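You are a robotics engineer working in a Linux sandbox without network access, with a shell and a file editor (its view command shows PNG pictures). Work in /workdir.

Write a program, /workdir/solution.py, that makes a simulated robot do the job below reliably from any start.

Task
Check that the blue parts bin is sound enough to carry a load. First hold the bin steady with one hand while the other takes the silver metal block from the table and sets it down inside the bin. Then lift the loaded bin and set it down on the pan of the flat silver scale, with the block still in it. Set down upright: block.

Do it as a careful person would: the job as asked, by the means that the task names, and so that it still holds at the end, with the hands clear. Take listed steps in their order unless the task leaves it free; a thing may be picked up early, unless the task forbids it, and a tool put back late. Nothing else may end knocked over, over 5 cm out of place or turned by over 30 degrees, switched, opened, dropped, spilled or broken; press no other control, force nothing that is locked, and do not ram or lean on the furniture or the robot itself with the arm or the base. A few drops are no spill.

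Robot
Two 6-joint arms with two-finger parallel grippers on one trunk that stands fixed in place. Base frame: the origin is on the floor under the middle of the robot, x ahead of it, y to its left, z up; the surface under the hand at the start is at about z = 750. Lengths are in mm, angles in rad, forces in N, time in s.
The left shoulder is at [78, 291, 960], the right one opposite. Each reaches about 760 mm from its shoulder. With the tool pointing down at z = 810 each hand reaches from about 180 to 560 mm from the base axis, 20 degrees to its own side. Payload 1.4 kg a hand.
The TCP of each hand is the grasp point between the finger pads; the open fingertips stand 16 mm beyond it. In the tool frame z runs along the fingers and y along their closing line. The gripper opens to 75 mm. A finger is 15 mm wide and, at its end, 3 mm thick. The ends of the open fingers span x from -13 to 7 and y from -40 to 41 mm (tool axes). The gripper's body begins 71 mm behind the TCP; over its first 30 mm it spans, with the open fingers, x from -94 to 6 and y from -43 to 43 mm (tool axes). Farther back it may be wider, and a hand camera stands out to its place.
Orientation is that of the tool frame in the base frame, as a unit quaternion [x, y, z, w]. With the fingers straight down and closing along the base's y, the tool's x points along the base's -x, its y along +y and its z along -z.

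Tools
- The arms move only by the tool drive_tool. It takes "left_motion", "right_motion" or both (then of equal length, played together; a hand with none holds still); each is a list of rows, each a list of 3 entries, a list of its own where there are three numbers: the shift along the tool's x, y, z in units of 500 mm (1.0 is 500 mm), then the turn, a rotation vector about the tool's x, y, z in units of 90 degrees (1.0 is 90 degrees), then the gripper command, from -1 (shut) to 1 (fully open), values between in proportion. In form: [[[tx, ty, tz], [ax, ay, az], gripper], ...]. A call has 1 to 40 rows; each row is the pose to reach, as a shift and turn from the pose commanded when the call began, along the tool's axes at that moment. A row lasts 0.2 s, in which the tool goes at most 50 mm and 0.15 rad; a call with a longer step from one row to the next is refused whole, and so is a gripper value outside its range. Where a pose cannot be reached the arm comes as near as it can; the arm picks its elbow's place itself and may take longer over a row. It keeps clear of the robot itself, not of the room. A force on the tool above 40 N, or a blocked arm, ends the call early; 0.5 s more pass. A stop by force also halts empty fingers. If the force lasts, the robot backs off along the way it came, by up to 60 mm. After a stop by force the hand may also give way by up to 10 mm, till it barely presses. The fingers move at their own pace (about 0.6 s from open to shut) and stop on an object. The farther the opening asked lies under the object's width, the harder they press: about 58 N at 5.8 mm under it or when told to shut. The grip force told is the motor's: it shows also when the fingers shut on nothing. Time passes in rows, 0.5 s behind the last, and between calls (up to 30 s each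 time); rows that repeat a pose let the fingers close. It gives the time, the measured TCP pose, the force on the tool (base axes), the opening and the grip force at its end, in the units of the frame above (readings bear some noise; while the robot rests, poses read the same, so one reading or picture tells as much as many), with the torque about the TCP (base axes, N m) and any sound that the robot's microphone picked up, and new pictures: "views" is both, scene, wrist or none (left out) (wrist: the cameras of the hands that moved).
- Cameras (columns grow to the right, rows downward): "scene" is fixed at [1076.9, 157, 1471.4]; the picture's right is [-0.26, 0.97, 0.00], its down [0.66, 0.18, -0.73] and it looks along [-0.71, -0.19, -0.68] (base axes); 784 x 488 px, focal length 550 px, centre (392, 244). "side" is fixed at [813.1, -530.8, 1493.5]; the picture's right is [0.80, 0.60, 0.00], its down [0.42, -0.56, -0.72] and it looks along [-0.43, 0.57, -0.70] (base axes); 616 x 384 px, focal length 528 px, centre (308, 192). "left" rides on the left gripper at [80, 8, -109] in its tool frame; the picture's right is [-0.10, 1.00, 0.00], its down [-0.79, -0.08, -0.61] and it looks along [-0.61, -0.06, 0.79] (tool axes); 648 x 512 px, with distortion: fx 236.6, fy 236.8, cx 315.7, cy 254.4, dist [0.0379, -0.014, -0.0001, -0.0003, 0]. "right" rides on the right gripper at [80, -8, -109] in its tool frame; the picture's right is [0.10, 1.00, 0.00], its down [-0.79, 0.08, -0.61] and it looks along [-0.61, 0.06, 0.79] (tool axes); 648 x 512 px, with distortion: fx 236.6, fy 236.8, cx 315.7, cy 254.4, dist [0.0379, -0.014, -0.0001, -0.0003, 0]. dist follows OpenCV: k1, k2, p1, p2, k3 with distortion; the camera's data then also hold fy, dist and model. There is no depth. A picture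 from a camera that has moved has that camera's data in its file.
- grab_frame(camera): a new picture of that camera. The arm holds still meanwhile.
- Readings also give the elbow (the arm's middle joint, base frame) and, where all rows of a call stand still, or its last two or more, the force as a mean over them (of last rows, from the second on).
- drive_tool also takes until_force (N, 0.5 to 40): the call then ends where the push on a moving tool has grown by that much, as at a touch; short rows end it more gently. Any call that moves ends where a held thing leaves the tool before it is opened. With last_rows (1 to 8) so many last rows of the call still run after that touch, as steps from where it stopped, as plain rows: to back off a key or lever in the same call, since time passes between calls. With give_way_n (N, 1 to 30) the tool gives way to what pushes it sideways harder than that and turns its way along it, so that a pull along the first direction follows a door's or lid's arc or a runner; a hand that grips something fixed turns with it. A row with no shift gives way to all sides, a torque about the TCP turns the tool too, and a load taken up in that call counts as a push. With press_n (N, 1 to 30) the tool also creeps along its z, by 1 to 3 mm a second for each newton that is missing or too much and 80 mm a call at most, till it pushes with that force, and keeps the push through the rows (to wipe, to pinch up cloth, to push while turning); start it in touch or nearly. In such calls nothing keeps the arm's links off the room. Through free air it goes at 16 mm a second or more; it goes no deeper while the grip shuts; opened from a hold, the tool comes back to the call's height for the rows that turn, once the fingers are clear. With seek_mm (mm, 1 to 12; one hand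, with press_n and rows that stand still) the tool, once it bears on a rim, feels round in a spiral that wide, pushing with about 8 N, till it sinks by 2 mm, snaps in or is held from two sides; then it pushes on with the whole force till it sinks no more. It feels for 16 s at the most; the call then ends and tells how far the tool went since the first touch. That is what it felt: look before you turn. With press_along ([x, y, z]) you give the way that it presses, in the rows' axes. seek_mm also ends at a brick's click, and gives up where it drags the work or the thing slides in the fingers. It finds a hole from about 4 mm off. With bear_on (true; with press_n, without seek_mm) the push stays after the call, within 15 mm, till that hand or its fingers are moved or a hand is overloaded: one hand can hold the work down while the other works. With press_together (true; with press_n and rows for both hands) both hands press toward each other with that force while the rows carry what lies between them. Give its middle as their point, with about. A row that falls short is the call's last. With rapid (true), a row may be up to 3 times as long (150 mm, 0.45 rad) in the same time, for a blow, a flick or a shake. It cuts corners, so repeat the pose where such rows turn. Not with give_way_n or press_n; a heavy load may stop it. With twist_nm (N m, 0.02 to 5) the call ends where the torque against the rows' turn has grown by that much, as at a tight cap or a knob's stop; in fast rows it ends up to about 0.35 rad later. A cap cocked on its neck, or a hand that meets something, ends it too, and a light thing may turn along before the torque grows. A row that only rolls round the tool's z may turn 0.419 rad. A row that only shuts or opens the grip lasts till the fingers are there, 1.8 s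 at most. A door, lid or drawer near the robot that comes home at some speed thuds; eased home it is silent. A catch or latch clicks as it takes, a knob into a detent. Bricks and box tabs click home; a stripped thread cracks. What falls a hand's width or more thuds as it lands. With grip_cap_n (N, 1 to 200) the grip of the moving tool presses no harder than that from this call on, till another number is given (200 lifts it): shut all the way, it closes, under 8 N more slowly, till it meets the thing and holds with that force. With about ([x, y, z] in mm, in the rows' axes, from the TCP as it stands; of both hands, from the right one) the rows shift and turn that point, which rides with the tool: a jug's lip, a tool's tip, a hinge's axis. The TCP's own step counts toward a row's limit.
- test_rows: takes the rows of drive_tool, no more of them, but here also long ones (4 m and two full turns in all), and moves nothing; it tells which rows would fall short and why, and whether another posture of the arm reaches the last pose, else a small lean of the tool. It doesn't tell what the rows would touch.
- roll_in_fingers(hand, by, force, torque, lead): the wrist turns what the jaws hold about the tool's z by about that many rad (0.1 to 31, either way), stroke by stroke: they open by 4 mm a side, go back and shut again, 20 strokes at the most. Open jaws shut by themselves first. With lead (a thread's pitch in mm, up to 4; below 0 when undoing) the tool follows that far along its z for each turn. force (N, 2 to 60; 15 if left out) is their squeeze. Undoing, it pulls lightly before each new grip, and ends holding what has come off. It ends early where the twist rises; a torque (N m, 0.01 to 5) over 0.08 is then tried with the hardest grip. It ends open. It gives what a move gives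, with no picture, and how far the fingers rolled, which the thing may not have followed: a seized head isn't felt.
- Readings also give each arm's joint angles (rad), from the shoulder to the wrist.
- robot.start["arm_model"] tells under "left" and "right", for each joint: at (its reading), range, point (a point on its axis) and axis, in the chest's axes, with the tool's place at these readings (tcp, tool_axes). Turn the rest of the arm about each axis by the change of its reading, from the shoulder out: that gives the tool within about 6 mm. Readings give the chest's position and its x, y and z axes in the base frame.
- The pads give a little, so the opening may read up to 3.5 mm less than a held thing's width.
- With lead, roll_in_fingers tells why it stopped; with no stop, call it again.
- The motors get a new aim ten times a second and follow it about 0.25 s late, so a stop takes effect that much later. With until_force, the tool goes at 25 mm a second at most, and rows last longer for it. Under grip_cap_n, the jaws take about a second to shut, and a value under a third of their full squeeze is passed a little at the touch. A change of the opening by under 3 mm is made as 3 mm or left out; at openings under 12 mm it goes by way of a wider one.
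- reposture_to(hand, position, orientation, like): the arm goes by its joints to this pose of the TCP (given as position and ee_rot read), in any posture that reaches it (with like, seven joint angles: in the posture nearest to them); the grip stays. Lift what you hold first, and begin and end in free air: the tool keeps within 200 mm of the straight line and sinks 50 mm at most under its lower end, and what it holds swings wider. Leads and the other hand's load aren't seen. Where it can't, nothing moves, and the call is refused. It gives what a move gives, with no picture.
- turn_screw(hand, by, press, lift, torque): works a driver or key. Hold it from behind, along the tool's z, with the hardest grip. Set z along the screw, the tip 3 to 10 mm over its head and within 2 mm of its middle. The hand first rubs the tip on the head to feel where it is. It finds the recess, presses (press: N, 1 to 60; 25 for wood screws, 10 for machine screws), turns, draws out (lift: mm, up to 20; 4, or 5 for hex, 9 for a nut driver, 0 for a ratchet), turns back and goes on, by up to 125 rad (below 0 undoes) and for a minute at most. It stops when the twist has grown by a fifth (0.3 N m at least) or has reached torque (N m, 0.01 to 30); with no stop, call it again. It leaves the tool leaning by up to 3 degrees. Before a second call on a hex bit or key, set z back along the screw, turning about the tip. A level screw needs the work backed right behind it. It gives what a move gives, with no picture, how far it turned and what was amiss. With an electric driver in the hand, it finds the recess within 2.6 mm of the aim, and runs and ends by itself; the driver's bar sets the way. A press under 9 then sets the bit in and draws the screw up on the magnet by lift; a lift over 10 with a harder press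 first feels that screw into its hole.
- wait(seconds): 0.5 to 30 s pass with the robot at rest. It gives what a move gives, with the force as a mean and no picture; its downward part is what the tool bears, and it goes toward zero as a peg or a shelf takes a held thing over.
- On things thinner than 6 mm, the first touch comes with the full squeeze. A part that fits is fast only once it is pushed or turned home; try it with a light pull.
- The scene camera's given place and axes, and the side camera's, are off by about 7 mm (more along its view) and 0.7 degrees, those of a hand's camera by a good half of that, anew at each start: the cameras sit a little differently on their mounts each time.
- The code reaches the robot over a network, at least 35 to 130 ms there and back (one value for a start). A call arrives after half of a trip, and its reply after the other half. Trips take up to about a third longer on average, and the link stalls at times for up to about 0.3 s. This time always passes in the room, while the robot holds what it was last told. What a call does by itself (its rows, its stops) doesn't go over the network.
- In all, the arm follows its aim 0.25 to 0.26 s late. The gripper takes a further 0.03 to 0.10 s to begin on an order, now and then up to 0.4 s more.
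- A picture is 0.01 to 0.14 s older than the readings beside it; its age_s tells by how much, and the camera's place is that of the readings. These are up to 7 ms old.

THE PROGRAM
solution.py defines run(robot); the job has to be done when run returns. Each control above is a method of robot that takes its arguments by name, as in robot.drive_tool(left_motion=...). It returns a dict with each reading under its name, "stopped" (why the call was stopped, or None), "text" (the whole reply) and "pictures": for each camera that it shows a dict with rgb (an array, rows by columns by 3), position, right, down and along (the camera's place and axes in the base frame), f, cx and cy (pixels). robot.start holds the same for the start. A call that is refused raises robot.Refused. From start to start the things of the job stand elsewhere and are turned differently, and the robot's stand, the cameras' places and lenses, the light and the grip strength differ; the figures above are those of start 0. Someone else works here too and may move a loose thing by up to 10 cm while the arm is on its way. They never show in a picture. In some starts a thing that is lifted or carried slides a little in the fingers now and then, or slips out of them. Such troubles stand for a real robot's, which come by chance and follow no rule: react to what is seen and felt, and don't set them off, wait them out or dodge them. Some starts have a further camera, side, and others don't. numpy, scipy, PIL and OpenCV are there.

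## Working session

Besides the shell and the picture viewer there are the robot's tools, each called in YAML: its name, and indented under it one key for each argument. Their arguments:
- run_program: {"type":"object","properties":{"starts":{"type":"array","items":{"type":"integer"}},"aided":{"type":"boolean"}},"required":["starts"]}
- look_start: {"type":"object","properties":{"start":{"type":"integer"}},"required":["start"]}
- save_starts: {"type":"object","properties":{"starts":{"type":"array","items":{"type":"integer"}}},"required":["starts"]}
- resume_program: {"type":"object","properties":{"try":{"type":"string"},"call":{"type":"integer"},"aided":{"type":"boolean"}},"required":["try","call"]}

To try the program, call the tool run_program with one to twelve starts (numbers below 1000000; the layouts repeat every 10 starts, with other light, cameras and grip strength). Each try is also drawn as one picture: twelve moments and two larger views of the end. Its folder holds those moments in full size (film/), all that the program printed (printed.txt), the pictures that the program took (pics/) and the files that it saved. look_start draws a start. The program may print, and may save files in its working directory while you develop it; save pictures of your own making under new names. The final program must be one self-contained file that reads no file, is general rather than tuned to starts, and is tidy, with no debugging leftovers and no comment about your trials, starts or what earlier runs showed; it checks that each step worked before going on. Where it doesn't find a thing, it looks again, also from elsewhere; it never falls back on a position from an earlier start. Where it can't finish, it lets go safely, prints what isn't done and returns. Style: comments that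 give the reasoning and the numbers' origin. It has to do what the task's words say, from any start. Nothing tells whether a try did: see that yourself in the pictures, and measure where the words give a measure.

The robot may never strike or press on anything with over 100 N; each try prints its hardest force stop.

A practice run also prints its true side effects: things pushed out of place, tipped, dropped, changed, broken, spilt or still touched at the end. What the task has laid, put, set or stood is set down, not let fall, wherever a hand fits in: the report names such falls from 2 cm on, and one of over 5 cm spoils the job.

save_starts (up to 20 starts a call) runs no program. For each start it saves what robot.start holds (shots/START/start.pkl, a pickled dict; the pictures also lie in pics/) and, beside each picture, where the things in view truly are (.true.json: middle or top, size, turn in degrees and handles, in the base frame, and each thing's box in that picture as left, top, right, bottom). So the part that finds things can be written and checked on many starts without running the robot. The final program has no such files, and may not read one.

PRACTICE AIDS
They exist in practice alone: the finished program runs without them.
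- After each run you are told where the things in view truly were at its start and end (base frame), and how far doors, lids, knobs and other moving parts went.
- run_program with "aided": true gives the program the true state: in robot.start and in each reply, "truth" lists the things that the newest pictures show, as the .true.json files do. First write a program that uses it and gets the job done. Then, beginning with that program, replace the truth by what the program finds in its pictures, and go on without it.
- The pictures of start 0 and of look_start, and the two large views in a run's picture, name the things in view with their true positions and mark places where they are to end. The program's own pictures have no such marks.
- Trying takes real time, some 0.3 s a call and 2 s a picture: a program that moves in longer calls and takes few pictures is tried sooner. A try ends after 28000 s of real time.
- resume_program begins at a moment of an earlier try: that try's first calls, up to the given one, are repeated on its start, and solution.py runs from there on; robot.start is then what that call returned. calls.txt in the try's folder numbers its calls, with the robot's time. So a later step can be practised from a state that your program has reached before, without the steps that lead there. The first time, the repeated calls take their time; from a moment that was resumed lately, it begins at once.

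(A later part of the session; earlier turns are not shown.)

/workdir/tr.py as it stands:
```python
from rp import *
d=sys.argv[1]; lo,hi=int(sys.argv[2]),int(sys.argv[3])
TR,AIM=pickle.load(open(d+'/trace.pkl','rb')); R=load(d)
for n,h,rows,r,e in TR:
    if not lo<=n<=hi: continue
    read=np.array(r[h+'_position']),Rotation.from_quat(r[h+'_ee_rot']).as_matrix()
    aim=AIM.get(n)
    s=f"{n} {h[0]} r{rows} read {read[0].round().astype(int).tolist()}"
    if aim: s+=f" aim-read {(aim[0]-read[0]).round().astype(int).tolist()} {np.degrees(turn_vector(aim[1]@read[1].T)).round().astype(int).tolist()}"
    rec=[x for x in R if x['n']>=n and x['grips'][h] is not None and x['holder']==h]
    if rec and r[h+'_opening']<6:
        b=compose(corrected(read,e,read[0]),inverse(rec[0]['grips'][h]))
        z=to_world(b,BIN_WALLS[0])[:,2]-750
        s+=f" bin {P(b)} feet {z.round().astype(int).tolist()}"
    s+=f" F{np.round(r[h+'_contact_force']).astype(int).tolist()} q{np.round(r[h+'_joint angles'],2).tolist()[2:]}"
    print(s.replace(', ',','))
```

run_program:
  starts: [13,32,38,7,15,16,21,24,29,30]
  aided: true

```text
start 13: the program ran to its end; ended at 879 s after 306 calls; force stops 0; side effects: none; picture: runs/010_start13/film.png
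truly, at the start (base frame, mm): blue parts bin middle [413.0, -61.0, 812.0], turned -160.0 degrees; short test block middle [228.0, -272.0, 787.0], turned 118.0 degrees; cover bin top [413.0, -61.0, 754.0], turned -160.0 degrees; parts scale pan top [677.0, 72.0, 768.0], turned -135.0 degrees; down button middle [538.0, -364.0, 798.0], slid to -0.0 (shut 0.0, open 3.0); usb stick middle [316.0, -411.0, 754.0], turned -65.0 degrees; probe button middle [517.0, -390.0, 798.0], slid to -0.0 (shut 0.0, open 3.0); speed dial middle [488.0, -421.0, 804.0], turned to 70.0 degrees (shut 0.0, open 70.0); power switch middle [573.0, -335.0, 798.0], turned to 20.0 degrees (shut 0.0, open 20.0); up button middle [560.0, -382.0, 798.0], slid to -0.0 (shut 0.0, open 3.0); cycle button middle [539.0, -408.0, 798.0], slid to -0.0 (shut 0.0, open 3.0); jog box middle [558.0, -401.0, 773.0], turned -129.0 degrees; emergency stop middle [534.0, -458.0, 815.0], slid to 0.0 (shut 0.0, open 7.0); parts scale tare button middle [565.0, 107.0, 769.0], slid to -0.0 (shut 0.0, open 2.0)
truly, at the end (base frame, mm): blue parts bin middle [399.0, -67.0, 812.0], turned -160.0 degrees; short test block middle [228.0, -272.0, 787.0], turned 118.0 degrees; parts scale pan top [677.0, 72.0, 768.0], turned -135.0 degrees; usb stick middle [316.0, -411.0, 754.0], turned -65.0 degrees; speed dial middle [488.0, -421.0, 804.0], turned to 70.0 degrees (shut 0.0, open 70.0); probe button middle [517.0, -390.0, 798.0], slid to -0.0 (shut 0.0, open 3.0); down button middle [538.0, -364.0, 798.0], slid to -0.0 (shut 0.0, open 3.0); cycle button middle [539.0, -408.0, 798.0], slid to -0.0 (shut 0.0, open 3.0); emergency stop middle [534.0, -458.0, 815.0], slid to 0.0 (shut 0.0, open 7.0); up button middle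 [560.0, -382.0, 798.0], slid to -0.0 (shut 0.0, open 3.0); power switch middle [573.0, -335.0, 798.0], turned to 20.0 degrees (shut 0.0, open 20.0); jog box middle [558.0, -401.0, 773.0], turned -129.0 degrees; parts scale tare button middle [565.0, 107.0, 769.0], slid to -0.0 (shut 0.0, open 2.0)
truly, parts that move: down button slides from 0 (shut) to 3 (open) mm: -0 at the start, -0 to -0 on the way, -0 at the end; probe button slides from 0 (shut) to 3 (open) mm: -0 at the start, -0 to -0 on the way, -0 at the end; speed dial turns from 0 (shut) to 70 (open) degrees: 70 at the start, 70 to 70 on the way, 70 at the end; power switch turns from 0 (shut) to 20 (open) degrees: 20 at the start, 20 to 20 on the way, 20 at the end; up button slides from 0 (shut) to 3 (open) mm: -0 at the start, -0 to -0 on the way, -0 at the end; cycle button slides from 0 (shut) to 3 (open) mm: -0 at the start, -0 to -0 on the way, -0 at the end; emergency stop slides from 0 (shut) to 7 (open) mm: 0 at the start, 0 to 0 on the way, 0 at the end; parts scale tare button slides from 0 (shut) to 2 (open) mm: -0 at the start, -0 to -0 on the way, -0 at the end
Trouble: the block is out of sight.
Trouble: the block can't be loaded, and there is no better place for the bin.
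Trouble: the block can't be loaded, and there is no better place for the bin.
Trouble: the block can't be loaded, and there is no better place for the bin.
Trouble: the block can't be loaded, and there is no better place for the bin.
Trouble: the block can't be loaded, and there is no better place for the bin.
Trouble: the block can't be loaded, and there is no better place for the bin.
Trouble: the block can't be loaded, and there is no better place for the bin.
Trouble: the block can't be loaded, and there is no better place for the bin.
Trouble: the block can't be loaded, and there is no better place for the bin.
Trouble: the block was not to be seen.
Trouble: the block is out of sight.
Not done: the block does not stand in the bin, and the loaded bin is not on the scale's pan.

start 32: the program ran to its end; ended at 331 s after 204 calls; force stops 0; side effects: none; picture: runs/010_start32/film.png
truly, at the start (base frame, mm): blue parts bin middle [557.0, -27.0, 812.0], turned 28.0 degrees; short test block middle [474.0, -175.0, 787.0], turned -11.0 degrees; cover bin top [557.0, -27.0, 754.0], turned 28.0 degrees; parts scale pan top [713.0, 107.0, 768.0], turned -135.0 degrees; parts scale tare button middle [600.0, 142.0, 769.0], slid to -0.0 (shut 0.0, open 2.0); usb stick middle [352.0, -375.0, 754.0], turned -65.0 degrees; speed dial middle [523.0, -385.0, 804.0], turned to 70.0 degrees (shut 0.0, open 70.0); probe button middle [552.0, -354.0, 798.0], slid to -0.0 (shut 0.0, open 3.0); down button middle [573.0, -329.0, 798.0], slid to -0.0 (shut 0.0, open 3.0); power switch middle [608.0, -300.0, 798.0], turned to 20.0 degrees (shut 0.0, open 20.0); cycle button middle [575.0, -373.0, 798.0], slid to -0.0 (shut 0.0, open 3.0); up button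 middle [595.0, -347.0, 798.0], slid to -0.0 (shut 0.0, open 3.0); jog box middle [593.0, -366.0, 773.0], turned -129.0 degrees; parts scale middle [700.0, 120.0, 759.0], turned -135.0 degrees; emergency stop middle [569.0, -423.0, 815.0], slid to 0.0 (shut 0.0, open 7.0)
truly, at the end (base frame, mm): blue parts bin middle [585.0, -90.0, 812.0], turned 28.0 degrees; short test block middle [605.0, -123.0, 791.0], turned 28.0 degrees; parts scale pan top [713.0, 107.0, 768.0], turned -135.0 degrees; usb stick middle [352.0, -375.0, 754.0], turned -65.0 degrees; speed dial middle [523.0, -385.0, 804.0], turned to 70.0 degrees (shut 0.0, open 70.0); probe button middle [552.0, -354.0, 798.0], slid to -0.0 (shut 0.0, open 3.0); down button middle [573.0, -329.0, 798.0], slid to -0.0 (shut 0.0, open 3.0); emergency stop middle [569.0, -423.0, 815.0], slid to 0.0 (shut 0.0, open 7.0); cycle button middle [575.0, -373.0, 798.0], slid to -0.0 (shut 0.0, open 3.0); up button middle [595.0, -347.0, 798.0], slid to -0.0 (shut 0.0, open 3.0); power switch middle [608.0, -300.0, 798.0], turned to 20.0 degrees (shut 0.0, open 20.0); jog box middle [593.0, -366.0, 773.0], turned -129.0 degrees; parts scale tare button middle [600.0, 142.0, 769.0], slid to -0.0 (shut 0.0, open 2.0)
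truly, parts that move: parts scale tare button slides from 0 (shut) to 2 (open) mm: -0 at the start, -0 to -0 on the way, -0 at the end; speed dial turns from 0 (shut) to 70 (open) degrees: 70 at the start, 70 to 70 on the way, 70 at the end; probe button slides from 0 (shut) to 3 (open) mm: -0 at the start, -0 to -0 on the way, -0 at the end; down button slides from 0 (shut) to 3 (open) mm: -0 at the start, -0 to -0 on the way, -0 at the end; power switch turns from 0 (shut) to 20 (open) degrees: 20 at the start, 20 to 20 on the way, 20 at the end; cycle button slides from 0 (shut) to 3 (open) mm: -0 at the start, -0 to -0 on the way, -0 at the end; up button slides from 0 (shut) to 3 (open) mm: -0 at the start, -0 to -0 on the way, -0 at the end; emergency stop slides from 0 (shut) to 7 (open) mm: 0 at the start, 0 to 0 on the way, 0 at the end
Trouble: the bin is not where it was.
Trouble: the left arm stopped: stopped in row 3 (left hand): the arm was blocked; the commanded pose is now the measured one.
Trouble: something keeps the left hand from the bin.
Trouble: something keeps the left hand from the bin.
Trouble: something keeps the left hand from the bin.
Trouble: something keeps the left hand from the bin.
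Trouble: something keeps the left hand from the bin.
Trouble: something keeps the left hand from the bin.
Trouble: something keeps the left hand from the bin.
Trouble: something keeps the left hand from the bin.
Trouble: something keeps the left hand from the bin.
Not done: the block stands in the bin, but the bin is not on the scale's pan.

start 38: the program ran to its end; ended at 152 s after 103 calls; force stops 0; side effects: none; picture: runs/010_start38/film.png
truly, at the start (base frame, mm): blue parts bin middle [445.0, -28.0, 812.0], turned -158.0 degrees; short test block middle [316.0, -151.0, 787.0], turned -83.0 degrees; cover bin top [445.0, -28.0, 754.0], turned -158.0 degrees; parts scale pan top [713.0, 108.0, 768.0], turned -135.0 degrees; usb stick middle [352.0, -375.0, 754.0], turned -65.0 degrees; parts scale tare button middle [600.0, 142.0, 769.0], slid to -0.0 (shut 0.0, open 2.0); speed dial middle [523.0, -385.0, 804.0], turned to 70.0 degrees (shut 0.0, open 70.0); down button middle [573.0, -329.0, 798.0], slid to -0.0 (shut 0.0, open 3.0); probe button middle [552.0, -354.0, 798.0], slid to -0.0 (shut 0.0, open 3.0); power switch middle [609.0, -299.0, 798.0], turned to 20.0 degrees (shut 0.0, open 20.0); up button middle [595.0, -347.0, 798.0], slid to -0.0 (shut 0.0, open 3.0); cycle button middle [575.0, -372.0, 798.0], slid to -0.0 (shut 0.0, open 3.0); jog box middle [593.0, -366.0, 773.0], turned -129.0 degrees; emergency stop middle [569.0, -423.0, 815.0], slid to 0.0 (shut 0.0, open 7.0); parts scale middle [700.0, 120.0, 759.0], turned -135.0 degrees
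truly, at the end (base frame, mm): blue parts bin middle [718.0, 113.0, 830.0], turned -157.0 degrees; short test block middle [745.0, 91.0, 809.0], turned -155.0 degrees; cover bin top [718.0, 113.0, 772.0], turned -157.0 degrees; parts scale pan top [713.0, 108.0, 768.0], turned -135.0 degrees; usb stick middle [352.0, -375.0, 754.0], turned -65.0 degrees; speed dial middle [523.0, -385.0, 804.0], turned to 70.0 degrees (shut 0.0, open 70.0); probe button middle [552.0, -354.0, 798.0], slid to -0.0 (shut 0.0, open 3.0); down button middle [573.0, -329.0, 798.0], slid to -0.0 (shut 0.0, open 3.0); emergency stop middle [569.0, -423.0, 815.0], slid to 0.0 (shut 0.0, open 7.0); cycle button middle [575.0, -372.0, 798.0], slid to -0.0 (shut 0.0, open 3.0); up button middle [595.0, -347.0, 798.0], slid to -0.0 (shut 0.0, open 3.0); power switch middle [609.0, -299.0, 798.0], turned to 20.0 degrees (shut 0.0, open 20.0); jog box middle [593.0, -366.0, 773.0], turned -129.0 degrees; parts scale tare button middle [600.0, 142.0, 769.0], slid to -0.0 (shut 0.0, open 2.0)
truly, parts that move: parts scale tare button slides from 0 (shut) to 2 (open) mm: -0 at the start, -0 to -0 on the way, -0 at the end; speed dial turns from 0 (shut) to 70 (open) degrees: 70 at the start, 70 to 70 on the way, 70 at the end; down button slides from 0 (shut) to 3 (open) mm: -0 at the start, -0 to -0 on the way, -0 at the end; probe button slides from 0 (shut) to 3 (open) mm: -0 at the start, -0 to -0 on the way, -0 at the end; power switch turns from 0 (shut) to 20 (open) degrees: 20 at the start, 20 to 20 on the way, 20 at the end; up button slides from 0 (shut) to 3 (open) mm: -0 at the start, -0 to -0 on the way, -0 at the end; cycle button slides from 0 (shut) to 3 (open) mm: -0 at the start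, -0 to -0 on the way, -0 at the end; emergency stop slides from 0 (shut) to 7 (open) mm: 0 at the start, 0 to 0 on the way, 0 at the end
Done: the bin stands on the scale's pan with the block upright in it.

start 7: the program ran to its end; ended at 156 s after 120 calls; force stops 0; side effects: none; picture: runs/010_start7/film.png
truly, at the start (base frame, mm): blue parts bin middle [440.0, -71.0, 812.0], turned -97.0 degrees; short test block middle [486.0, -202.0, 787.0], turned 49.0 degrees; cover bin top [440.0, -71.0, 754.0], turned -97.0 degrees; parts scale pan top [578.0, 180.0, 768.0], turned -90.0 degrees; parts scale tare button middle [474.0, 125.0, 769.0], slid to -0.0 (shut 0.0, open 2.0); parts scale middle [560.0, 180.0, 759.0], turned -90.0 degrees; usb stick middle [664.0, -417.0, 754.0], turned -20.0 degrees
truly, at the end (base frame, mm): blue parts bin middle [571.0, 179.0, 830.0], turned -140.0 degrees; short test block middle [570.0, 148.0, 809.0], turned 11.0 degrees; cover bin top [571.0, 179.0, 772.0], turned -140.0 degrees; parts scale pan top [578.0, 180.0, 768.0], turned -90.0 degrees; parts scale tare button middle [474.0, 125.0, 769.0], slid to -0.0 (shut 0.0, open 2.0); parts scale middle [560.0, 180.0, 759.0], turned -90.0 degrees; usb stick middle [664.0, -417.0, 754.0], turned -20.0 degrees
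truly, parts that move: parts scale tare button slides from 0 (shut) to 2 (open) mm: -0 at the start, -0 to -0 on the way, -0 at the end; power switch turns from 0 (shut) to 20 (open) degrees: 20 at the start, 20 to 20 on the way, 20 at the end; down button slides from 0 (shut) to 3 (open) mm: -0 at the start, -0 to -0 on the way, -0 at the end; up button slides from 0 (shut) to 3 (open) mm: -0 at the start, -0 to -0 on the way, -0 at the end; probe button slides from 0 (shut) to 3 (open) mm: -0 at the start, -0 to -0 on the way, -0 at the end; cycle button slides from 0 (shut) to 3 (open) mm: -0 at the start, -0 to -0 on the way, -0 at the end; speed dial turns from 0 (shut) to 70 (open) degrees: 70 at the start, 70 to 70 on the way, 70 at the end; emergency stop slides from 0 (shut) to 7 (open) mm: 0 at the start, 0 to 0 on the way, 0 at the end
Trouble: the bin is not where it was.
Done: the bin stands on the scale's pan with the block upright in it.

start 15: the program ran to its end; ended at 159 s after 86 calls; force stops 0; side effects: none; picture: runs/010_start15/film.png
truly, at the start (base frame, mm): blue parts bin middle [438.0, -13.0, 812.0], turned -115.0 degrees; short test block middle [259.0, -96.0, 787.0], turned -86.0 degrees; cover bin top [438.0, -13.0, 754.0], turned -115.0 degrees; parts scale pan top [677.0, 143.0, 768.0], turned -135.0 degrees; usb stick middle [316.0, -340.0, 754.0], turned -65.0 degrees; parts scale tare button middle [565.0, 177.0, 769.0], slid to -0.0 (shut 0.0, open 2.0); down button middle [538.0, -293.0, 798.0], slid to -0.0 (shut 0.0, open 3.0); probe button middle [517.0, -319.0, 798.0], slid to -0.0 (shut 0.0, open 3.0); speed dial middle [488.0, -350.0, 804.0], turned to 70.0 degrees (shut 0.0, open 70.0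); power switch middle [573.0, -264.0, 798.0], turned to 20.0 degrees (shut 0.0, open 20.0); up button middle [560.0, -312.0, 798.0], slid to -0.0 (shut 0.0, open 3.0); cycle button middle [539.0, -337.0, 798.0], slid to -0.0 (shut 0.0, open 3.0); jog box middle [558.0, -330.0, 773.0], turned -129.0 degrees; emergency stop middle [534.0, -387.0, 815.0], slid to 0.0 (shut 0.0, open 7.0); parts scale middle [665.0, 156.0, 759.0], turned -135.0 degrees
truly, at the end (base frame, mm): blue parts bin middle [399.0, 23.0, 812.0], turned -114.0 degrees; short test block middle [472.0, -39.0, 791.0], turned -115.0 degrees; cover bin top [399.0, 23.0, 754.0], turned -114.0 degrees; parts scale pan top [677.0, 143.0, 768.0], turned -135.0 degrees; speed dial middle [488.0, -350.0, 804.0], turned to 70.0 degrees (shut 0.0, open 70.0); usb stick middle [316.0, -340.0, 754.0], turned -65.0 degrees; probe button middle [517.0, -319.0, 798.0], slid to -0.0 (shut 0.0, open 3.0); emergency stop middle [534.0, -387.0, 815.0], slid to 0.0 (shut 0.0, open 7.0); down button middle [538.0, -293.0, 798.0], slid to -0.0 (shut 0.0, open 3.0); cycle button middle [539.0, -337.0, 798.0], slid to -0.0 (shut 0.0, open 3.0); power switch middle [573.0, -264.0, 798.0], turned to 20.0 degrees (shut 0.0, open 20.0); up button middle [560.0, -312.0, 798.0], slid to -0.0 (shut 0.0, open 3.0); jog box middle [558.0, -330.0, 773.0], turned -129.0 degrees; parts scale tare button middle [565.0, 177.0, 769.0], slid to -0.0 (shut 0.0, open 2.0); parts scale middle [665.0, 156.0, 759.0], turned -135.0 degrees
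truly, parts that move: parts scale tare button slides from 0 (shut) to 2 (open) mm: -0 at the start, -0 to -0 on the way, -0 at the end; down button slides from 0 (shut) to 3 (open) mm: -0 at the start, -0 to -0 on the way, -0 at the end; probe button slides from 0 (shut) to 3 (open) mm: -0 at the start, -0 to -0 on the way, -0 at the end; speed dial turns from 0 (shut) to 70 (open) degrees: 70 at the start, 70 to 70 on the way, 70 at the end; power switch turns from 0 (shut) to 20 (open) degrees: 20 at the start, 20 to 20 on the way, 20 at the end; up button slides from 0 (shut) to 3 (open) mm: -0 at the start, -0 to -0 on the way, -0 at the end; cycle button slides from 0 (shut) to 3 (open) mm: -0 at the start, -0 to -0 on the way, -0 at the end; emergency stop slides from 0 (shut) to 7 (open) mm: 0 at the start, 0 to 0 on the way, 0 at the end
Trouble: the left arm stopped: stopped in row 5 (left hand): the arm was blocked; the commanded pose is now the measured one.
While clearing the hands: the left arm stopped: stopped in row 3 (left hand): the arm was blocked; the commanded pose is now the measured one.
While clearing the hands: the left arm stopped: stopped in row 3 (left hand): the arm was blocked; the commanded pose is now the measured one.
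While clearing the hands: the left arm stopped: stopped in row 3 (left hand): the arm was blocked; the commanded pose is now the measured one.
Trouble: something keeps the left hand from the bin.
le "solution.py", line 1638, in finish
    self.regroup(keep_hold=True)
    ~~~~~~~~~~~~^^^^^^^^^^^^^^^^
  File "solution.py", line 1621, in regroup
    self.put_back(arm)
    ~~~~~~~~~~~~~^^^^^
  File "solution.py", line 1607, in put_back
    ends = arm.held_pose, arm.origin
           ^^^^^^^^^^^^^
  File "solution.py", line 1085, in held_pose
    return compose(self.pose, inverse(self.grip))
                              ~~~~~~~^^^^^^^^^^^
  File "solution.py", line 97, in inverse
    return -pose[0] @ pose[1], pose[1].T
            ~~~~^^^
TypeError: 'NoneType' object is not subscriptable

start 16: the program ran to its end; ended at 210 s after 129 calls; force stops 0; side effects: none; picture: runs/010_start16/film.png
truly, at the start (base frame, mm): blue parts bin middle [467.0, 5.0, 812.0], turned 36.0 degrees; short test block middle [269.0, -102.0, 787.0], turned -166.0 degrees; cover bin top [467.0, 5.0, 754.0], turned 36.0 degrees; parts scale pan top [677.0, 143.0, 768.0], turned -135.0 degrees; usb stick middle [316.0, -340.0, 754.0], turned -65.0 degrees; speed dial middle [488.0, -350.0, 804.0], turned to 70.0 degrees (shut 0.0, open 70.0); probe button middle [517.0, -319.0, 798.0], slid to -0.0 (shut 0.0, open 3.0); parts scale tare button middle [565.0, 177.0, 769.0], slid to -0.0 (shut 0.0, open 2.0); down button middle [538.0, -293.0, 798.0], slid to -0.0 (shut 0.0, open 3.0); power switch middle [573.0, -264.0, 798.0], turned to 20.0 degrees (shut 0.0, open 20.0); cycle button middle [539.0, -337.0, 798.0], slid to -0.0 (shut 0.0, open 3.0); up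 button middle [560.0, -312.0, 798.0], slid to -0.0 (shut 0.0, open 3.0); jog box middle [558.0, -330.0, 773.0], turned -129.0 degrees; emergency stop middle [534.0, -387.0, 815.0], slid to 0.0 (shut 0.0, open 7.0); parts scale middle [665.0, 156.0, 759.0], turned -135.0 degrees
truly, at the end (base frame, mm): blue parts bin middle [673.0, 134.0, 830.0], turned 139.0 degrees; short test block middle [712.0, 198.0, 809.0], turned -113.0 degrees; cover bin top [673.0, 134.0, 772.0], turned 139.0 degrees; parts scale pan top [677.0, 143.0, 768.0], turned -135.0 degrees; usb stick middle [316.0, -340.0, 754.0], turned -65.0 degrees; speed dial middle [488.0, -350.0, 804.0], turned to 70.0 degrees (shut 0.0, open 70.0); probe button middle [517.0, -319.0, 798.0], slid to -0.0 (shut 0.0, open 3.0); emergency stop middle [534.0, -387.0, 815.0], slid to 0.0 (shut 0.0, open 7.0); down button middle [538.0, -293.0, 798.0], slid to -0.0 (shut 0.0, open 3.0); cycle button middle [539.0, -337.0, 798.0], slid to -0.0 (shut 0.0, open 3.0); up button middle [560.0, -312.0, 798.0], slid to -0.0 (shut 0.0, open 3.0); jog box middle [558.0, -330.0, 773.0], turned -129.0 degrees; power switch middle [573.0, -264.0, 798.0], turned to 20.0 degrees (shut 0.0, open 20.0); parts scale tare button middle [565.0, 177.0, 769.0], slid to -0.0 (shut 0.0, open 2.0); parts scale middle [665.0, 156.0, 759.0], turned -135.0 degrees
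truly, parts that move: speed dial turns from 0 (shut) to 70 (open) degrees: 70 at the start, 70 to 70 on the way, 70 at the end; probe button slides from 0 (shut) to 3 (open) mm: -0 at the start, -0 to -0 on the way, -0 at the end; parts scale tare button slides from 0 (shut) to 2 (open) mm: -0 at the start, -0 to -0 on the way, -0 at the end; down button slides from 0 (shut) to 3 (open) mm: -0 at the start, -0 to -0 on the way, -0 at the end; power switch turns from 0 (shut) to 20 (open) degrees: 20 at the start, 20 to 20 on the way, 20 at the end; cycle button slides from 0 (shut) to 3 (open) mm: -0 at the start, -0 to -0 on the way, -0 at the end; up button slides from 0 (shut) to 3 (open) mm: -0 at the start, -0 to -0 on the way, -0 at the end; emergency stop slides from 0 (shut) to 7 (open) mm: 0 at the start, 0 to 0 on the way, 0 at the end
Trouble: it slipped out of the right hand.
Done: the bin stands on the scale's pan with the block upright in it.

start 21: the program ran to its end; ended at 182 s after 129 calls; force stops 0; side effects: none; picture: runs/010_start21/film.png
truly, at the start (base frame, mm): blue parts bin middle [523.0, 33.0, 812.0], turned 21.0 degrees; short test block middle [269.0, -54.0, 787.0], turned -87.0 degrees; parts scale pan top [677.0, 214.0, 768.0], turned -135.0 degrees; usb stick middle [316.0, -269.0, 754.0], turned -65.0 degrees; speed dial middle [488.0, -279.0, 804.0], turned to 70.0 degrees (shut 0.0, open 70.0); parts scale tare button middle [565.0, 248.0, 769.0], slid to -0.0 (shut 0.0, open 2.0); probe button middle [517.0, -248.0, 798.0], slid to -0.0 (shut 0.0, open 3.0); down button middle [538.0, -223.0, 798.0], slid to -0.0 (shut 0.0, open 3.0); power switch middle [573.0, -194.0, 798.0], turned to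 20.0 degrees (shut 0.0, open 20.0); cycle button middle [539.0, -267.0, 798.0], slid to -0.0 (shut 0.0, open 3.0); up button middle [560.0, -241.0, 798.0], slid to -0.0 (shut 0.0, open 3.0); emergency stop middle [534.0, -317.0, 815.0], slid to 0.0 (shut 0.0, open 7.0); jog box middle [558.0, -260.0, 773.0], turned -129.0 degrees; parts scale middle [665.0, 226.0, 759.0], turned -135.0 degrees
truly, at the end (base frame, mm): blue parts bin middle [681.0, 207.0, 830.0], turned 143.0 degrees; short test block middle [696.0, 246.0, 809.0], turned -37.0 degrees; cover bin top [681.0, 207.0, 772.0], turned 143.0 degrees; parts scale pan top [677.0, 214.0, 768.0], turned -135.0 degrees; usb stick middle [316.0, -269.0, 754.0], turned -65.0 degrees; speed dial middle [488.0, -279.0, 804.0], turned to 70.0 degrees (shut 0.0, open 70.0); emergency stop middle [534.0, -317.0, 815.0], slid to 0.0 (shut 0.0, open 7.0); probe button middle [517.0, -248.0, 798.0], slid to -0.0 (shut 0.0, open 3.0); cycle button middle [539.0, -267.0, 798.0], slid to -0.0 (shut 0.0, open 3.0); down button middle [538.0, -223.0, 798.0], slid to -0.0 (shut 0.0, open 3.0); up button middle [560.0, -241.0, 798.0], slid to -0.0 (shut 0.0, open 3.0); jog box middle [558.0, -260.0, 773.0], turned -129.0 degrees; power switch middle [573.0, -194.0, 798.0], turned to 20.0 degrees (shut 0.0, open 20.0); parts scale tare button middle [565.0, 248.0, 769.0], slid to -0.0 (shut 0.0, open 2.0); parts scale middle [665.0, 226.0, 759.0], turned -135.0 degrees
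truly, parts that move: speed dial turns from 0 (shut) to 70 (open) degrees: 70 at the start, 70 to 70 on the way, 70 at the end; parts scale tare button slides from 0 (shut) to 2 (open) mm: -0 at the start, -0 to -0 on the way, -0 at the end; probe button slides from 0 (shut) to 3 (open) mm: -0 at the start, -0 to -0 on the way, -0 at the end; down button slides from 0 (shut) to 3 (open) mm: -0 at the start, -0 to -0 on the way, -0 at the end; power switch turns from 0 (shut) to 20 (open) degrees: 20 at the start, 20 to 20 on the way, 20 at the end; cycle button slides from 0 (shut) to 3 (open) mm: -0 at the start, -0 to -0 on the way, -0 at the end; up button slides from 0 (shut) to 3 (open) mm: -0 at the start, -0 to -0 on the way, -0 at the end; emergency stop slides from 0 (shut) to 7 (open) mm: 0 at the start, 0 to 0 on the way, 0 at the end
Done: the bin stands on the scale's pan with the block upright in it.

start 24: the program ran to its end; ended at 171 s after 122 calls; force stops 0; side effects: none; picture: runs/010_start24/film.png
truly, at the start (base frame, mm): blue parts bin middle [491.0, -57.0, 812.0], turned 77.0 degrees; short test block middle [359.0, -187.0, 787.0], turned -56.0 degrees; cover bin top [491.0, -57.0, 754.0], turned 77.0 degrees; parts scale pan top [677.0, 143.0, 768.0], turned -135.0 degrees; parts scale tare button middle [565.0, 177.0, 769.0], slid to -0.0 (shut 0.0, open 2.0); usb stick middle [316.0, -340.0, 754.0], turned -65.0 degrees; speed dial middle [488.0, -350.0, 804.0], turned to 70.0 degrees (shut 0.0, open 70.0); probe button middle [517.0, -319.0, 798.0], slid to -0.0 (shut 0.0, open 3.0); down button middle [538.0, -293.0, 798.0], slid to -0.0 (shut 0.0, open 3.0); power switch middle [573.0, -264.0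, 798.0], turned to 20.0 degrees (shut 0.0, open 20.0); cycle button middle [539.0, -337.0, 798.0], slid to -0.0 (shut 0.0, open 3.0); up button middle [560.0, -312.0, 798.0], slid to -0.0 (shut 0.0, open 3.0); emergency stop middle [534.0, -387.0, 815.0], slid to 0.0 (shut 0.0, open 7.0); jog box middle [558.0, -330.0, 773.0], turned -129.0 degrees; parts scale middle [665.0, 156.0, 759.0], turned -135.0 degrees
truly, at the end (base frame, mm): blue parts bin middle [676.0, 134.0, 830.0], turned 134.0 degrees; short test block middle [719.0, 160.0, 809.0], turned 26.0 degrees; cover bin top [676.0, 134.0, 772.0], turned 134.0 degrees; parts scale pan top [677.0, 143.0, 768.0], turned -135.0 degrees; usb stick middle [316.0, -340.0, 754.0], turned -65.0 degrees; speed dial middle [488.0, -350.0, 804.0], turned to 70.0 degrees (shut 0.0, open 70.0); probe button middle [517.0, -319.0, 798.0], slid to -0.0 (shut 0.0, open 3.0); emergency stop middle [534.0, -387.0, 815.0], slid to 0.0 (shut 0.0, open 7.0); down button middle [538.0, -293.0, 798.0], slid to -0.0 (shut 0.0, open 3.0); cycle button middle [539.0, -337.0, 798.0], slid to -0.0 (shut 0.0, open 3.0); up button middle [560.0, -312.0, 798.0], slid to -0.0 (shut 0.0, open 3.0); jog box middle [558.0, -330.0, 773.0], turned -129.0 degrees; power switch middle [573.0, -264.0, 798.0], turned to 20.0 degrees (shut 0.0, open 20.0); parts scale tare button middle [565.0, 177.0, 769.0], slid to -0.0 (shut 0.0, open 2.0); parts scale middle [665.0, 156.0, 759.0], turned -135.0 degrees
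truly, parts that move: parts scale tare button slides from 0 (shut) to 2 (open) mm: -0 at the start, -0 to -0 on the way, -0 at the end; speed dial turns from 0 (shut) to 70 (open) degrees: 70 at the start, 70 to 70 on the way, 70 at the end; probe button slides from 0 (shut) to 3 (open) mm: -0 at the start, -0 to -0 on the way, -0 at the end; down button slides from 0 (shut) to 3 (open) mm: -0 at the start, -0 to -0 on the way, -0 at the end; power switch turns from 0 (shut) to 20 (open) degrees: 20 at the start, 20 to 20 on the way, 20 at the end; cycle button slides from 0 (shut) to 3 (open) mm: -0 at the start, -0 to -0 on the way, -0 at the end; up button slides from 0 (shut) to 3 (open) mm: -0 at the start, -0 to -0 on the way, -0 at the end; emergency stop slides from 0 (shut) to 7 (open) mm: 0 at the start, 0 to 0 on the way, 0 at the end
Trouble: it slipped out of the left hand.
Done: the bin stands on the scale's pan with the block upright in it.

start 29: the program ran to its end; ended at 147 s after 104 calls; force stops 0; side effects: none; picture: runs/010_start29/film.png
truly, at the start (base frame, mm): blue parts bin middle [474.0, 4.0, 812.0], turned -132.0 degrees; short test block middle [313.0, -159.0, 787.0], turned -174.0 degrees; cover bin top [474.0, 4.0, 754.0], turned -132.0 degrees; parts scale pan top [677.0, 143.0, 768.0], turned -135.0 degrees; usb stick middle [316.0, -340.0, 754.0], turned -65.0 degrees; speed dial middle [488.0, -350.0, 804.0], turned to 70.0 degrees (shut 0.0, open 70.0); down button middle [538.0, -293.0, 798.0], slid to -0.0 (shut 0.0, open 3.0); probe button middle [517.0, -319.0, 798.0], slid to -0.0 (shut 0.0, open 3.0); power switch middle [573.0, -264.0, 798.0], turned to 20.0 degrees (shut 0.0, open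 20.0); up button middle [560.0, -311.0, 798.0], slid to -0.0 (shut 0.0, open 3.0); cycle button middle [539.0, -337.0, 798.0], slid to -0.0 (shut 0.0, open 3.0); jog box middle [558.0, -330.0, 773.0], turned -129.0 degrees; emergency stop middle [534.0, -387.0, 815.0], slid to 0.0 (shut 0.0, open 7.0); parts scale tare button middle [565.0, 178.0, 769.0], slid to -0.0 (shut 0.0, open 2.0)
truly, at the end (base frame, mm): blue parts bin middle [682.0, 129.0, 830.0], turned -50.0 degrees; short test block middle [713.0, 160.0, 809.0], turned -141.0 degrees; cover bin top [682.0, 129.0, 772.0], turned -50.0 degrees; parts scale pan top [677.0, 143.0, 768.0], turned -135.0 degrees; usb stick middle [316.0, -340.0, 754.0], turned -65.0 degrees; speed dial middle [488.0, -350.0, 804.0], turned to 70.0 degrees (shut 0.0, open 70.0); probe button middle [517.0, -319.0, 798.0], slid to -0.0 (shut 0.0, open 3.0); emergency stop middle [534.0, -387.0, 815.0], slid to 0.0 (shut 0.0, open 7.0); down button middle [538.0, -293.0, 798.0], slid to -0.0 (shut 0.0, open 3.0); cycle button middle [539.0, -337.0, 798.0], slid to -0.0 (shut 0.0, open 3.0); up button middle [560.0, -311.0, 798.0], slid to -0.0 (shut 0.0, open 3.0); jog box middle [558.0, -330.0, 773.0], turned -129.0 degrees; power switch middle [573.0, -264.0, 798.0], turned to 20.0 degrees (shut 0.0, open 20.0); parts scale tare button middle [565.0, 178.0, 769.0], slid to -0.0 (shut 0.0, open 2.0); parts scale middle [665.0, 156.0, 759.0], turned -135.0 degrees
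truly, parts that move: speed dial turns from 0 (shut) to 70 (open) degrees: 70 at the start, 70 to 70 on the way, 70 at the end; down button slides from 0 (shut) to 3 (open) mm: -0 at the start, -0 to -0 on the way, -0 at the end; probe button slides from 0 (shut) to 3 (open) mm: -0 at the start, -0 to -0 on the way, -0 at the end; power switch turns from 0 (shut) to 20 (open) degrees: 20 at the start, 20 to 20 on the way, 20 at the end; up button slides from 0 (shut) to 3 (open) mm: -0 at the start, -0 to -0 on the way, -0 at the end; cycle button slides from 0 (shut) to 3 (open) mm: -0 at the start, -0 to -0 on the way, -0 at the end; emergency stop slides from 0 (shut) to 7 (open) mm: 0 at the start, 0 to 0 on the way, 0 at the end; parts scale tare button slides from 0 (shut) to 2 (open) mm: -0 at the start, -0 to -0 on the way, -0 at the end
Done: the bin stands on the scale's pan with the block upright in it.

start 30: the program ran to its end; ended at 150 s after 116 calls; force stops 0; side effects: none; picture: runs/010_start30/film.png
truly, at the start (base frame, mm): blue parts bin middle [491.0, -40.0, 812.0], turned -103.0 degrees; short test block middle [273.0, -115.0, 787.0], turned 56.0 degrees; cover bin top [491.0, -40.0, 754.0], turned -103.0 degrees; parts scale pan top [677.0, 143.0, 768.0], turned -135.0 degrees; usb stick middle [316.0, -340.0, 754.0], turned -65.0 degrees; parts scale tare button middle [565.0, 177.0, 769.0], slid to -0.0 (shut 0.0, open 2.0); speed dial middle [488.0, -350.0, 804.0], turned to 70.0 degrees (shut 0.0, open 70.0); probe button middle [517.0, -319.0, 798.0], slid to -0.0 (shut 0.0, open 3.0); down button middle [538.0, -293.0, 798.0], slid to -0.0 (shut 0.0, open 3.0); power switch middle [573.0, -264.0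, 798.0], turned to 20.0 degrees (shut 0.0, open 20.0); cycle button middle [539.0, -337.0, 798.0], slid to -0.0 (shut 0.0, open 3.0); up button middle [560.0, -312.0, 798.0], slid to -0.0 (shut 0.0, open 3.0); jog box middle [558.0, -330.0, 773.0], turned -129.0 degrees; emergency stop middle [534.0, -387.0, 815.0], slid to 0.0 (shut 0.0, open 7.0); parts scale middle [665.0, 156.0, 759.0], turned -135.0 degrees
truly, at the end (base frame, mm): blue parts bin middle [678.0, 128.0, 830.0], turned -51.0 degrees; short test block middle [732.0, 136.0, 809.0], turned 120.0 degrees; cover bin top [678.0, 128.0, 772.0], turned -51.0 degrees; parts scale pan top [677.0, 143.0, 768.0], turned -135.0 degrees; usb stick middle [316.0, -340.0, 754.0], turned -65.0 degrees; speed dial middle [488.0, -350.0, 804.0], turned to 70.0 degrees (shut 0.0, open 70.0); probe button middle [517.0, -319.0, 798.0], slid to -0.0 (shut 0.0, open 3.0); emergency stop middle [534.0, -387.0, 815.0], slid to 0.0 (shut 0.0, open 7.0); down button middle [538.0, -293.0, 798.0], slid to -0.0 (shut 0.0, open 3.0); cycle button middle [539.0, -337.0, 798.0], slid to -0.0 (shut 0.0, open 3.0); up button middle [560.0, -312.0, 798.0], slid to -0.0 (shut 0.0, open 3.0); jog box middle [558.0, -330.0, 773.0], turned -129.0 degrees; power switch middle [573.0, -264.0, 798.0], turned to 20.0 degrees (shut 0.0, open 20.0); parts scale tare button middle [565.0, 177.0, 769.0], slid to -0.0 (shut 0.0, open 2.0); parts scale middle [665.0, 156.0, 759.0], turned -135.0 degrees
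truly, parts that move: parts scale tare button slides from 0 (shut) to 2 (open) mm: -0 at the start, -0 to -0 on the way, -0 at the end; speed dial turns from 0 (shut) to 70 (open) degrees: 70 at the start, 70 to 70 on the way, 70 at the end; probe button slides from 0 (shut) to 3 (open) mm: -0 at the start, -0 to -0 on the way, -0 at the end; down button slides from 0 (shut) to 3 (open) mm: -0 at the start, -0 to -0 on the way, -0 at the end; power switch turns from 0 (shut) to 20 (open) degrees: 20 at the start, 20 to 20 on the way, 20 at the end; cycle button slides from 0 (shut) to 3 (open) mm: -0 at the start, -0 to -0 on the way, -0 at the end; up button slides from 0 (shut) to 3 (open) mm: -0 at the start, -0 to -0 on the way, -0 at the end; emergency stop slides from 0 (shut) to 7 (open) mm: 0 at the start, 0 to 0 on the way, 0 at the end
Trouble: it slipped out of the left hand.
Done: the bin stands on the scale's pan with the block upright in it.
```

```bash
cd /workdir; grep -v "see_scale inf" runs/010_start15/log.txt | cut -c1-140 | sed -n 10,30p; python3 tr.py runs/010_start15 38 64 | cut -c1-190
```

```text
19 31s take block right open 35.8 grip [ 1.8  2.2 26.9] 25
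22 36s watch_block 0.70 (258 -102 937 y5 t0) [261 -98 935 y-86 t1] grip [-0.8  3.5 25.9] 24
24 40s watch_block 0.77 (471 -28 933 y-31 t3) [476 -26 931 y-121 t2] grip [-1.9  4.3 32.6] 22
28 47s set_down (471 -32 791 y-31 t0) held (473 -32 793 y-31 t0) F [5.0, 2.9, 5.0]
33 54s see_bin 0.84 (435 -15 813 y-118 t0) [438 -13 812 y-116 t0] sc ri[-7,-1,4,-2,-5,2]
33 54s see_block 0.64 (478 -38 791 y-32 t0) [479 -34 791 y-121 t0] sc
  STOP stopped in row 5 (left hand): the arm was blocked; the commanded pose is now the measured one
## Trouble: the left arm stopped: stopped in row 5 (left hand): the arm was blocked; the commanded pose is now the measured one.
  STOP stopped in row 3 (left hand): the arm was blocked; the commanded pose is now the measured one
## While clearing the hands: the left arm stopped: stopped in row 3 (left hand): the arm was blocked; the commanded pose is now the measured
  STOP stopped in row 3 (left hand): the arm was blocked; the commanded pose is now the measured one
## While clearing the hands: the left arm stopped: stopped in row 3 (left hand): the arm was blocked; the commanded pose is now the measured
  STOP stopped in row 3 (left hand): the arm was blocked; the commanded pose is now the measured one
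## While clearing the hands: the left arm stopped: stopped in row 3 (left hand): the arm was blocked; the commanded pose is now the measured
58 90s see_bin 0.66 (375 49 813 y-120 t0) [400 21 834 y-114 t10] sc ri[-3,0,-1,-2,0,4]
58 90s see_block 0.55 (698 205 768 y-111 t90) [472 -38 798 y-115 t10] ri[-3,0,-1,-1,0,4]
59 99s look_at True right [477.7 -37.6 787.5] [0. 0. 1.]
61 99s see_block 0.80 (468 -45 788 y-24 t0) [472 -38 798 y-115 t10] ri[-4,0,-4,-2,0,4]
68 114s see_bin 1.81 (397 22 812 y-114 t0) [399 23 812 y-114 t0] sc le[1,-1,0,-4,3,-1] ri[-7,-2,2,-2,-5,2]
68 114s see_block 0.00 None [472 -39 791 y-115 t0] 
69 123s look_at True left [467.7 -45.1 787.5] [0. 0. 1.]
38 l r5 read [423,64,885] aim-read [37,-38,92] [-15,-14,0] bin (411 10 764 y-118 t8) feet [33,25,-4,4] F[1,0,-2] q[0.0,2.28,-0.26,1.85,0.12]
39 l r3 read [422,65,888] aim-read [2,-1,10] [0,0,0] bin (409 12 767 y-118 t8) feet [35,29,-2,5] F[1,0,-7] q[0.0,2.28,-0.24,1.84,0.12]
40 l r5 read [415,72,896] aim-read [10,-9,24] [-2,-3,0] bin (398 22 774 y-119 t11) feet [49,39,-2,8] F[0,-1,-9] q[0.0,2.25,-0.13,1.85,0.12]
41 l r6 read [420,70,916] aim-read [13,-14,31] [-4,-4,0] bin (406 19 794 y-118 t10) feet [67,57,21,31] F[0,0,-9] q[0.0,2.21,-0.08,1.86,0.11]
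42 l r3 read [422,66,920] aim-read [14,-16,34] [-5,-4,0] bin (409 14 798 y-118 t9) feet [68,60,28,37] F[2,-1,-11] q[0.0,2.21,-0.09,1.85,0.12]
43 l r3 read [429,60,928] aim-read [11,-14,25] [-5,-4,0] bin (420 4 808 y-118 t6) feet [72,65,44,51] F[1,-1,-5] q[0.0,2.21,-0.15,1.85,0.12]
44 l r3 read [430,57,923] aim-read [11,-13,21] [-4,-3,0] bin (424 -2 805 y-118 t4) feet [65,60,46,50] F[-3,3,-3] q[0.0,2.24,-0.22,1.84,0.13]
45 l r3 read [417,69,889] aim-read [28,-28,49] [-10,-9,1] bin (402 18 767 y-119 t10) feet [39,31,-6,3] F[-1,0,-2] q[0.0,2.27,-0.19,1.84,0.12]
46 l r3 read [416,70,891] aim-read [1,-1,10] [0,0,0] bin (400 19 768 y-119 t10) feet [42,33,-5,4] F[1,0,-8] q[0.0,2.27,-0.17,1.84,0.12]
47 l r5 read [408,77,899] aim-read [10,-10,23] [-2,-3,0] bin (388 30 775 y-119 t13) feet [54,44,-4,6] F[0,0,-10] q[0.0,2.25,-0.06,1.84,0.11]
48 l r6 read [415,73,920] aim-read [12,-14,27] [-4,-3,0] bin (399 24 797 y-119 t11) feet [73,62,21,32] F[0,0,-9] q[0.0,2.2,-0.02,1.85,0.1]
49 l r3 read [422,66,928] aim-read [10,-12,19] [-3,-3,0] bin (410 14 806 y-119 t8) feet [76,67,37,46] F[1,-1,-5] q[0.0,2.2,-0.08,1.85,0.11]
50 l r3 read [408,80,897] aim-read [26,-28,41] [-9,-7,0] bin (388 35 773 y-119 t14) feet [54,42,-9,4] F[0,0,-2] q[0.0,2.24,-0.05,1.85,0.1]
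51 l r4 read [406,82,900] aim-read [2,-2,12] [0,-1,0] bin (384 38 776 y-119 t15) feet [59,46,-8,5] F[1,0,-7] q[0.0,2.24,-0.02,1.85,0.1]
52 l r5 read [399,88,914] aim-read [11,-10,24] [-3,-3,0] bin (374 48 788 y-120 t17) feet [77,62,-1,14] F[0,-1,-9] q[0.0,2.19,0.1,1.86,0.09]
53 l r4 read [406,83,924] aim-read [12,-13,27] [-4,-4,0] bin (385 41 799 y-120 t15) feet [83,69,15,29] F[2,-2,-7] q[0.0,2.17,0.09,1.86,0.09]
54 l r4 read [413,76,931] aim-read [11,-11,19] [-4,-3,0] bin (397 29 807 y-119 t12) feet [85,72,29,42] F[-2,2,-5] q[0.0,2.18,0.04,1.86,0.09]
55 l r3 read [419,70,927] aim-read [8,-9,14] [-4,-3,0] bin (405 20 805 y-119 t10) feet [77,67,33,43] F[0,-1,-3] q[0.0,2.2,-0.05,1.85,0.1]
56 l r3 read [406,82,896] aim-read [24,-25,39] [-9,-7,0] bin (385 39 772 y-120 t15) feet [55,42,-12,1] F[0,0,-3] q[0.0,2.24,-0.04,1.85,0.09]
59 r r32 read [484,-99,911] aim-read [-3,4,0] [1,0,0] F[-4,-2,-1] q[0.0,1.37,1.04,1.28,1.91]
62 r r32 read [338,-311,1012] aim-read [-4,0,2] [1,0,1] F[1,0,-1] q[0.0,2.05,0.92,1.04,-0.73]
63 l r5 read [415,74,906] aim-read [-9,8,-9] [3,3,0] F[0,0,-3] q[0.0,2.24,-0.1,1.85,0.1]
64 l r4 read [426,64,946] aim-read [-11,10,-17] [4,4,0] F[0,0,-2] q[0.0,2.19,-0.08,1.85,0.11]
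```

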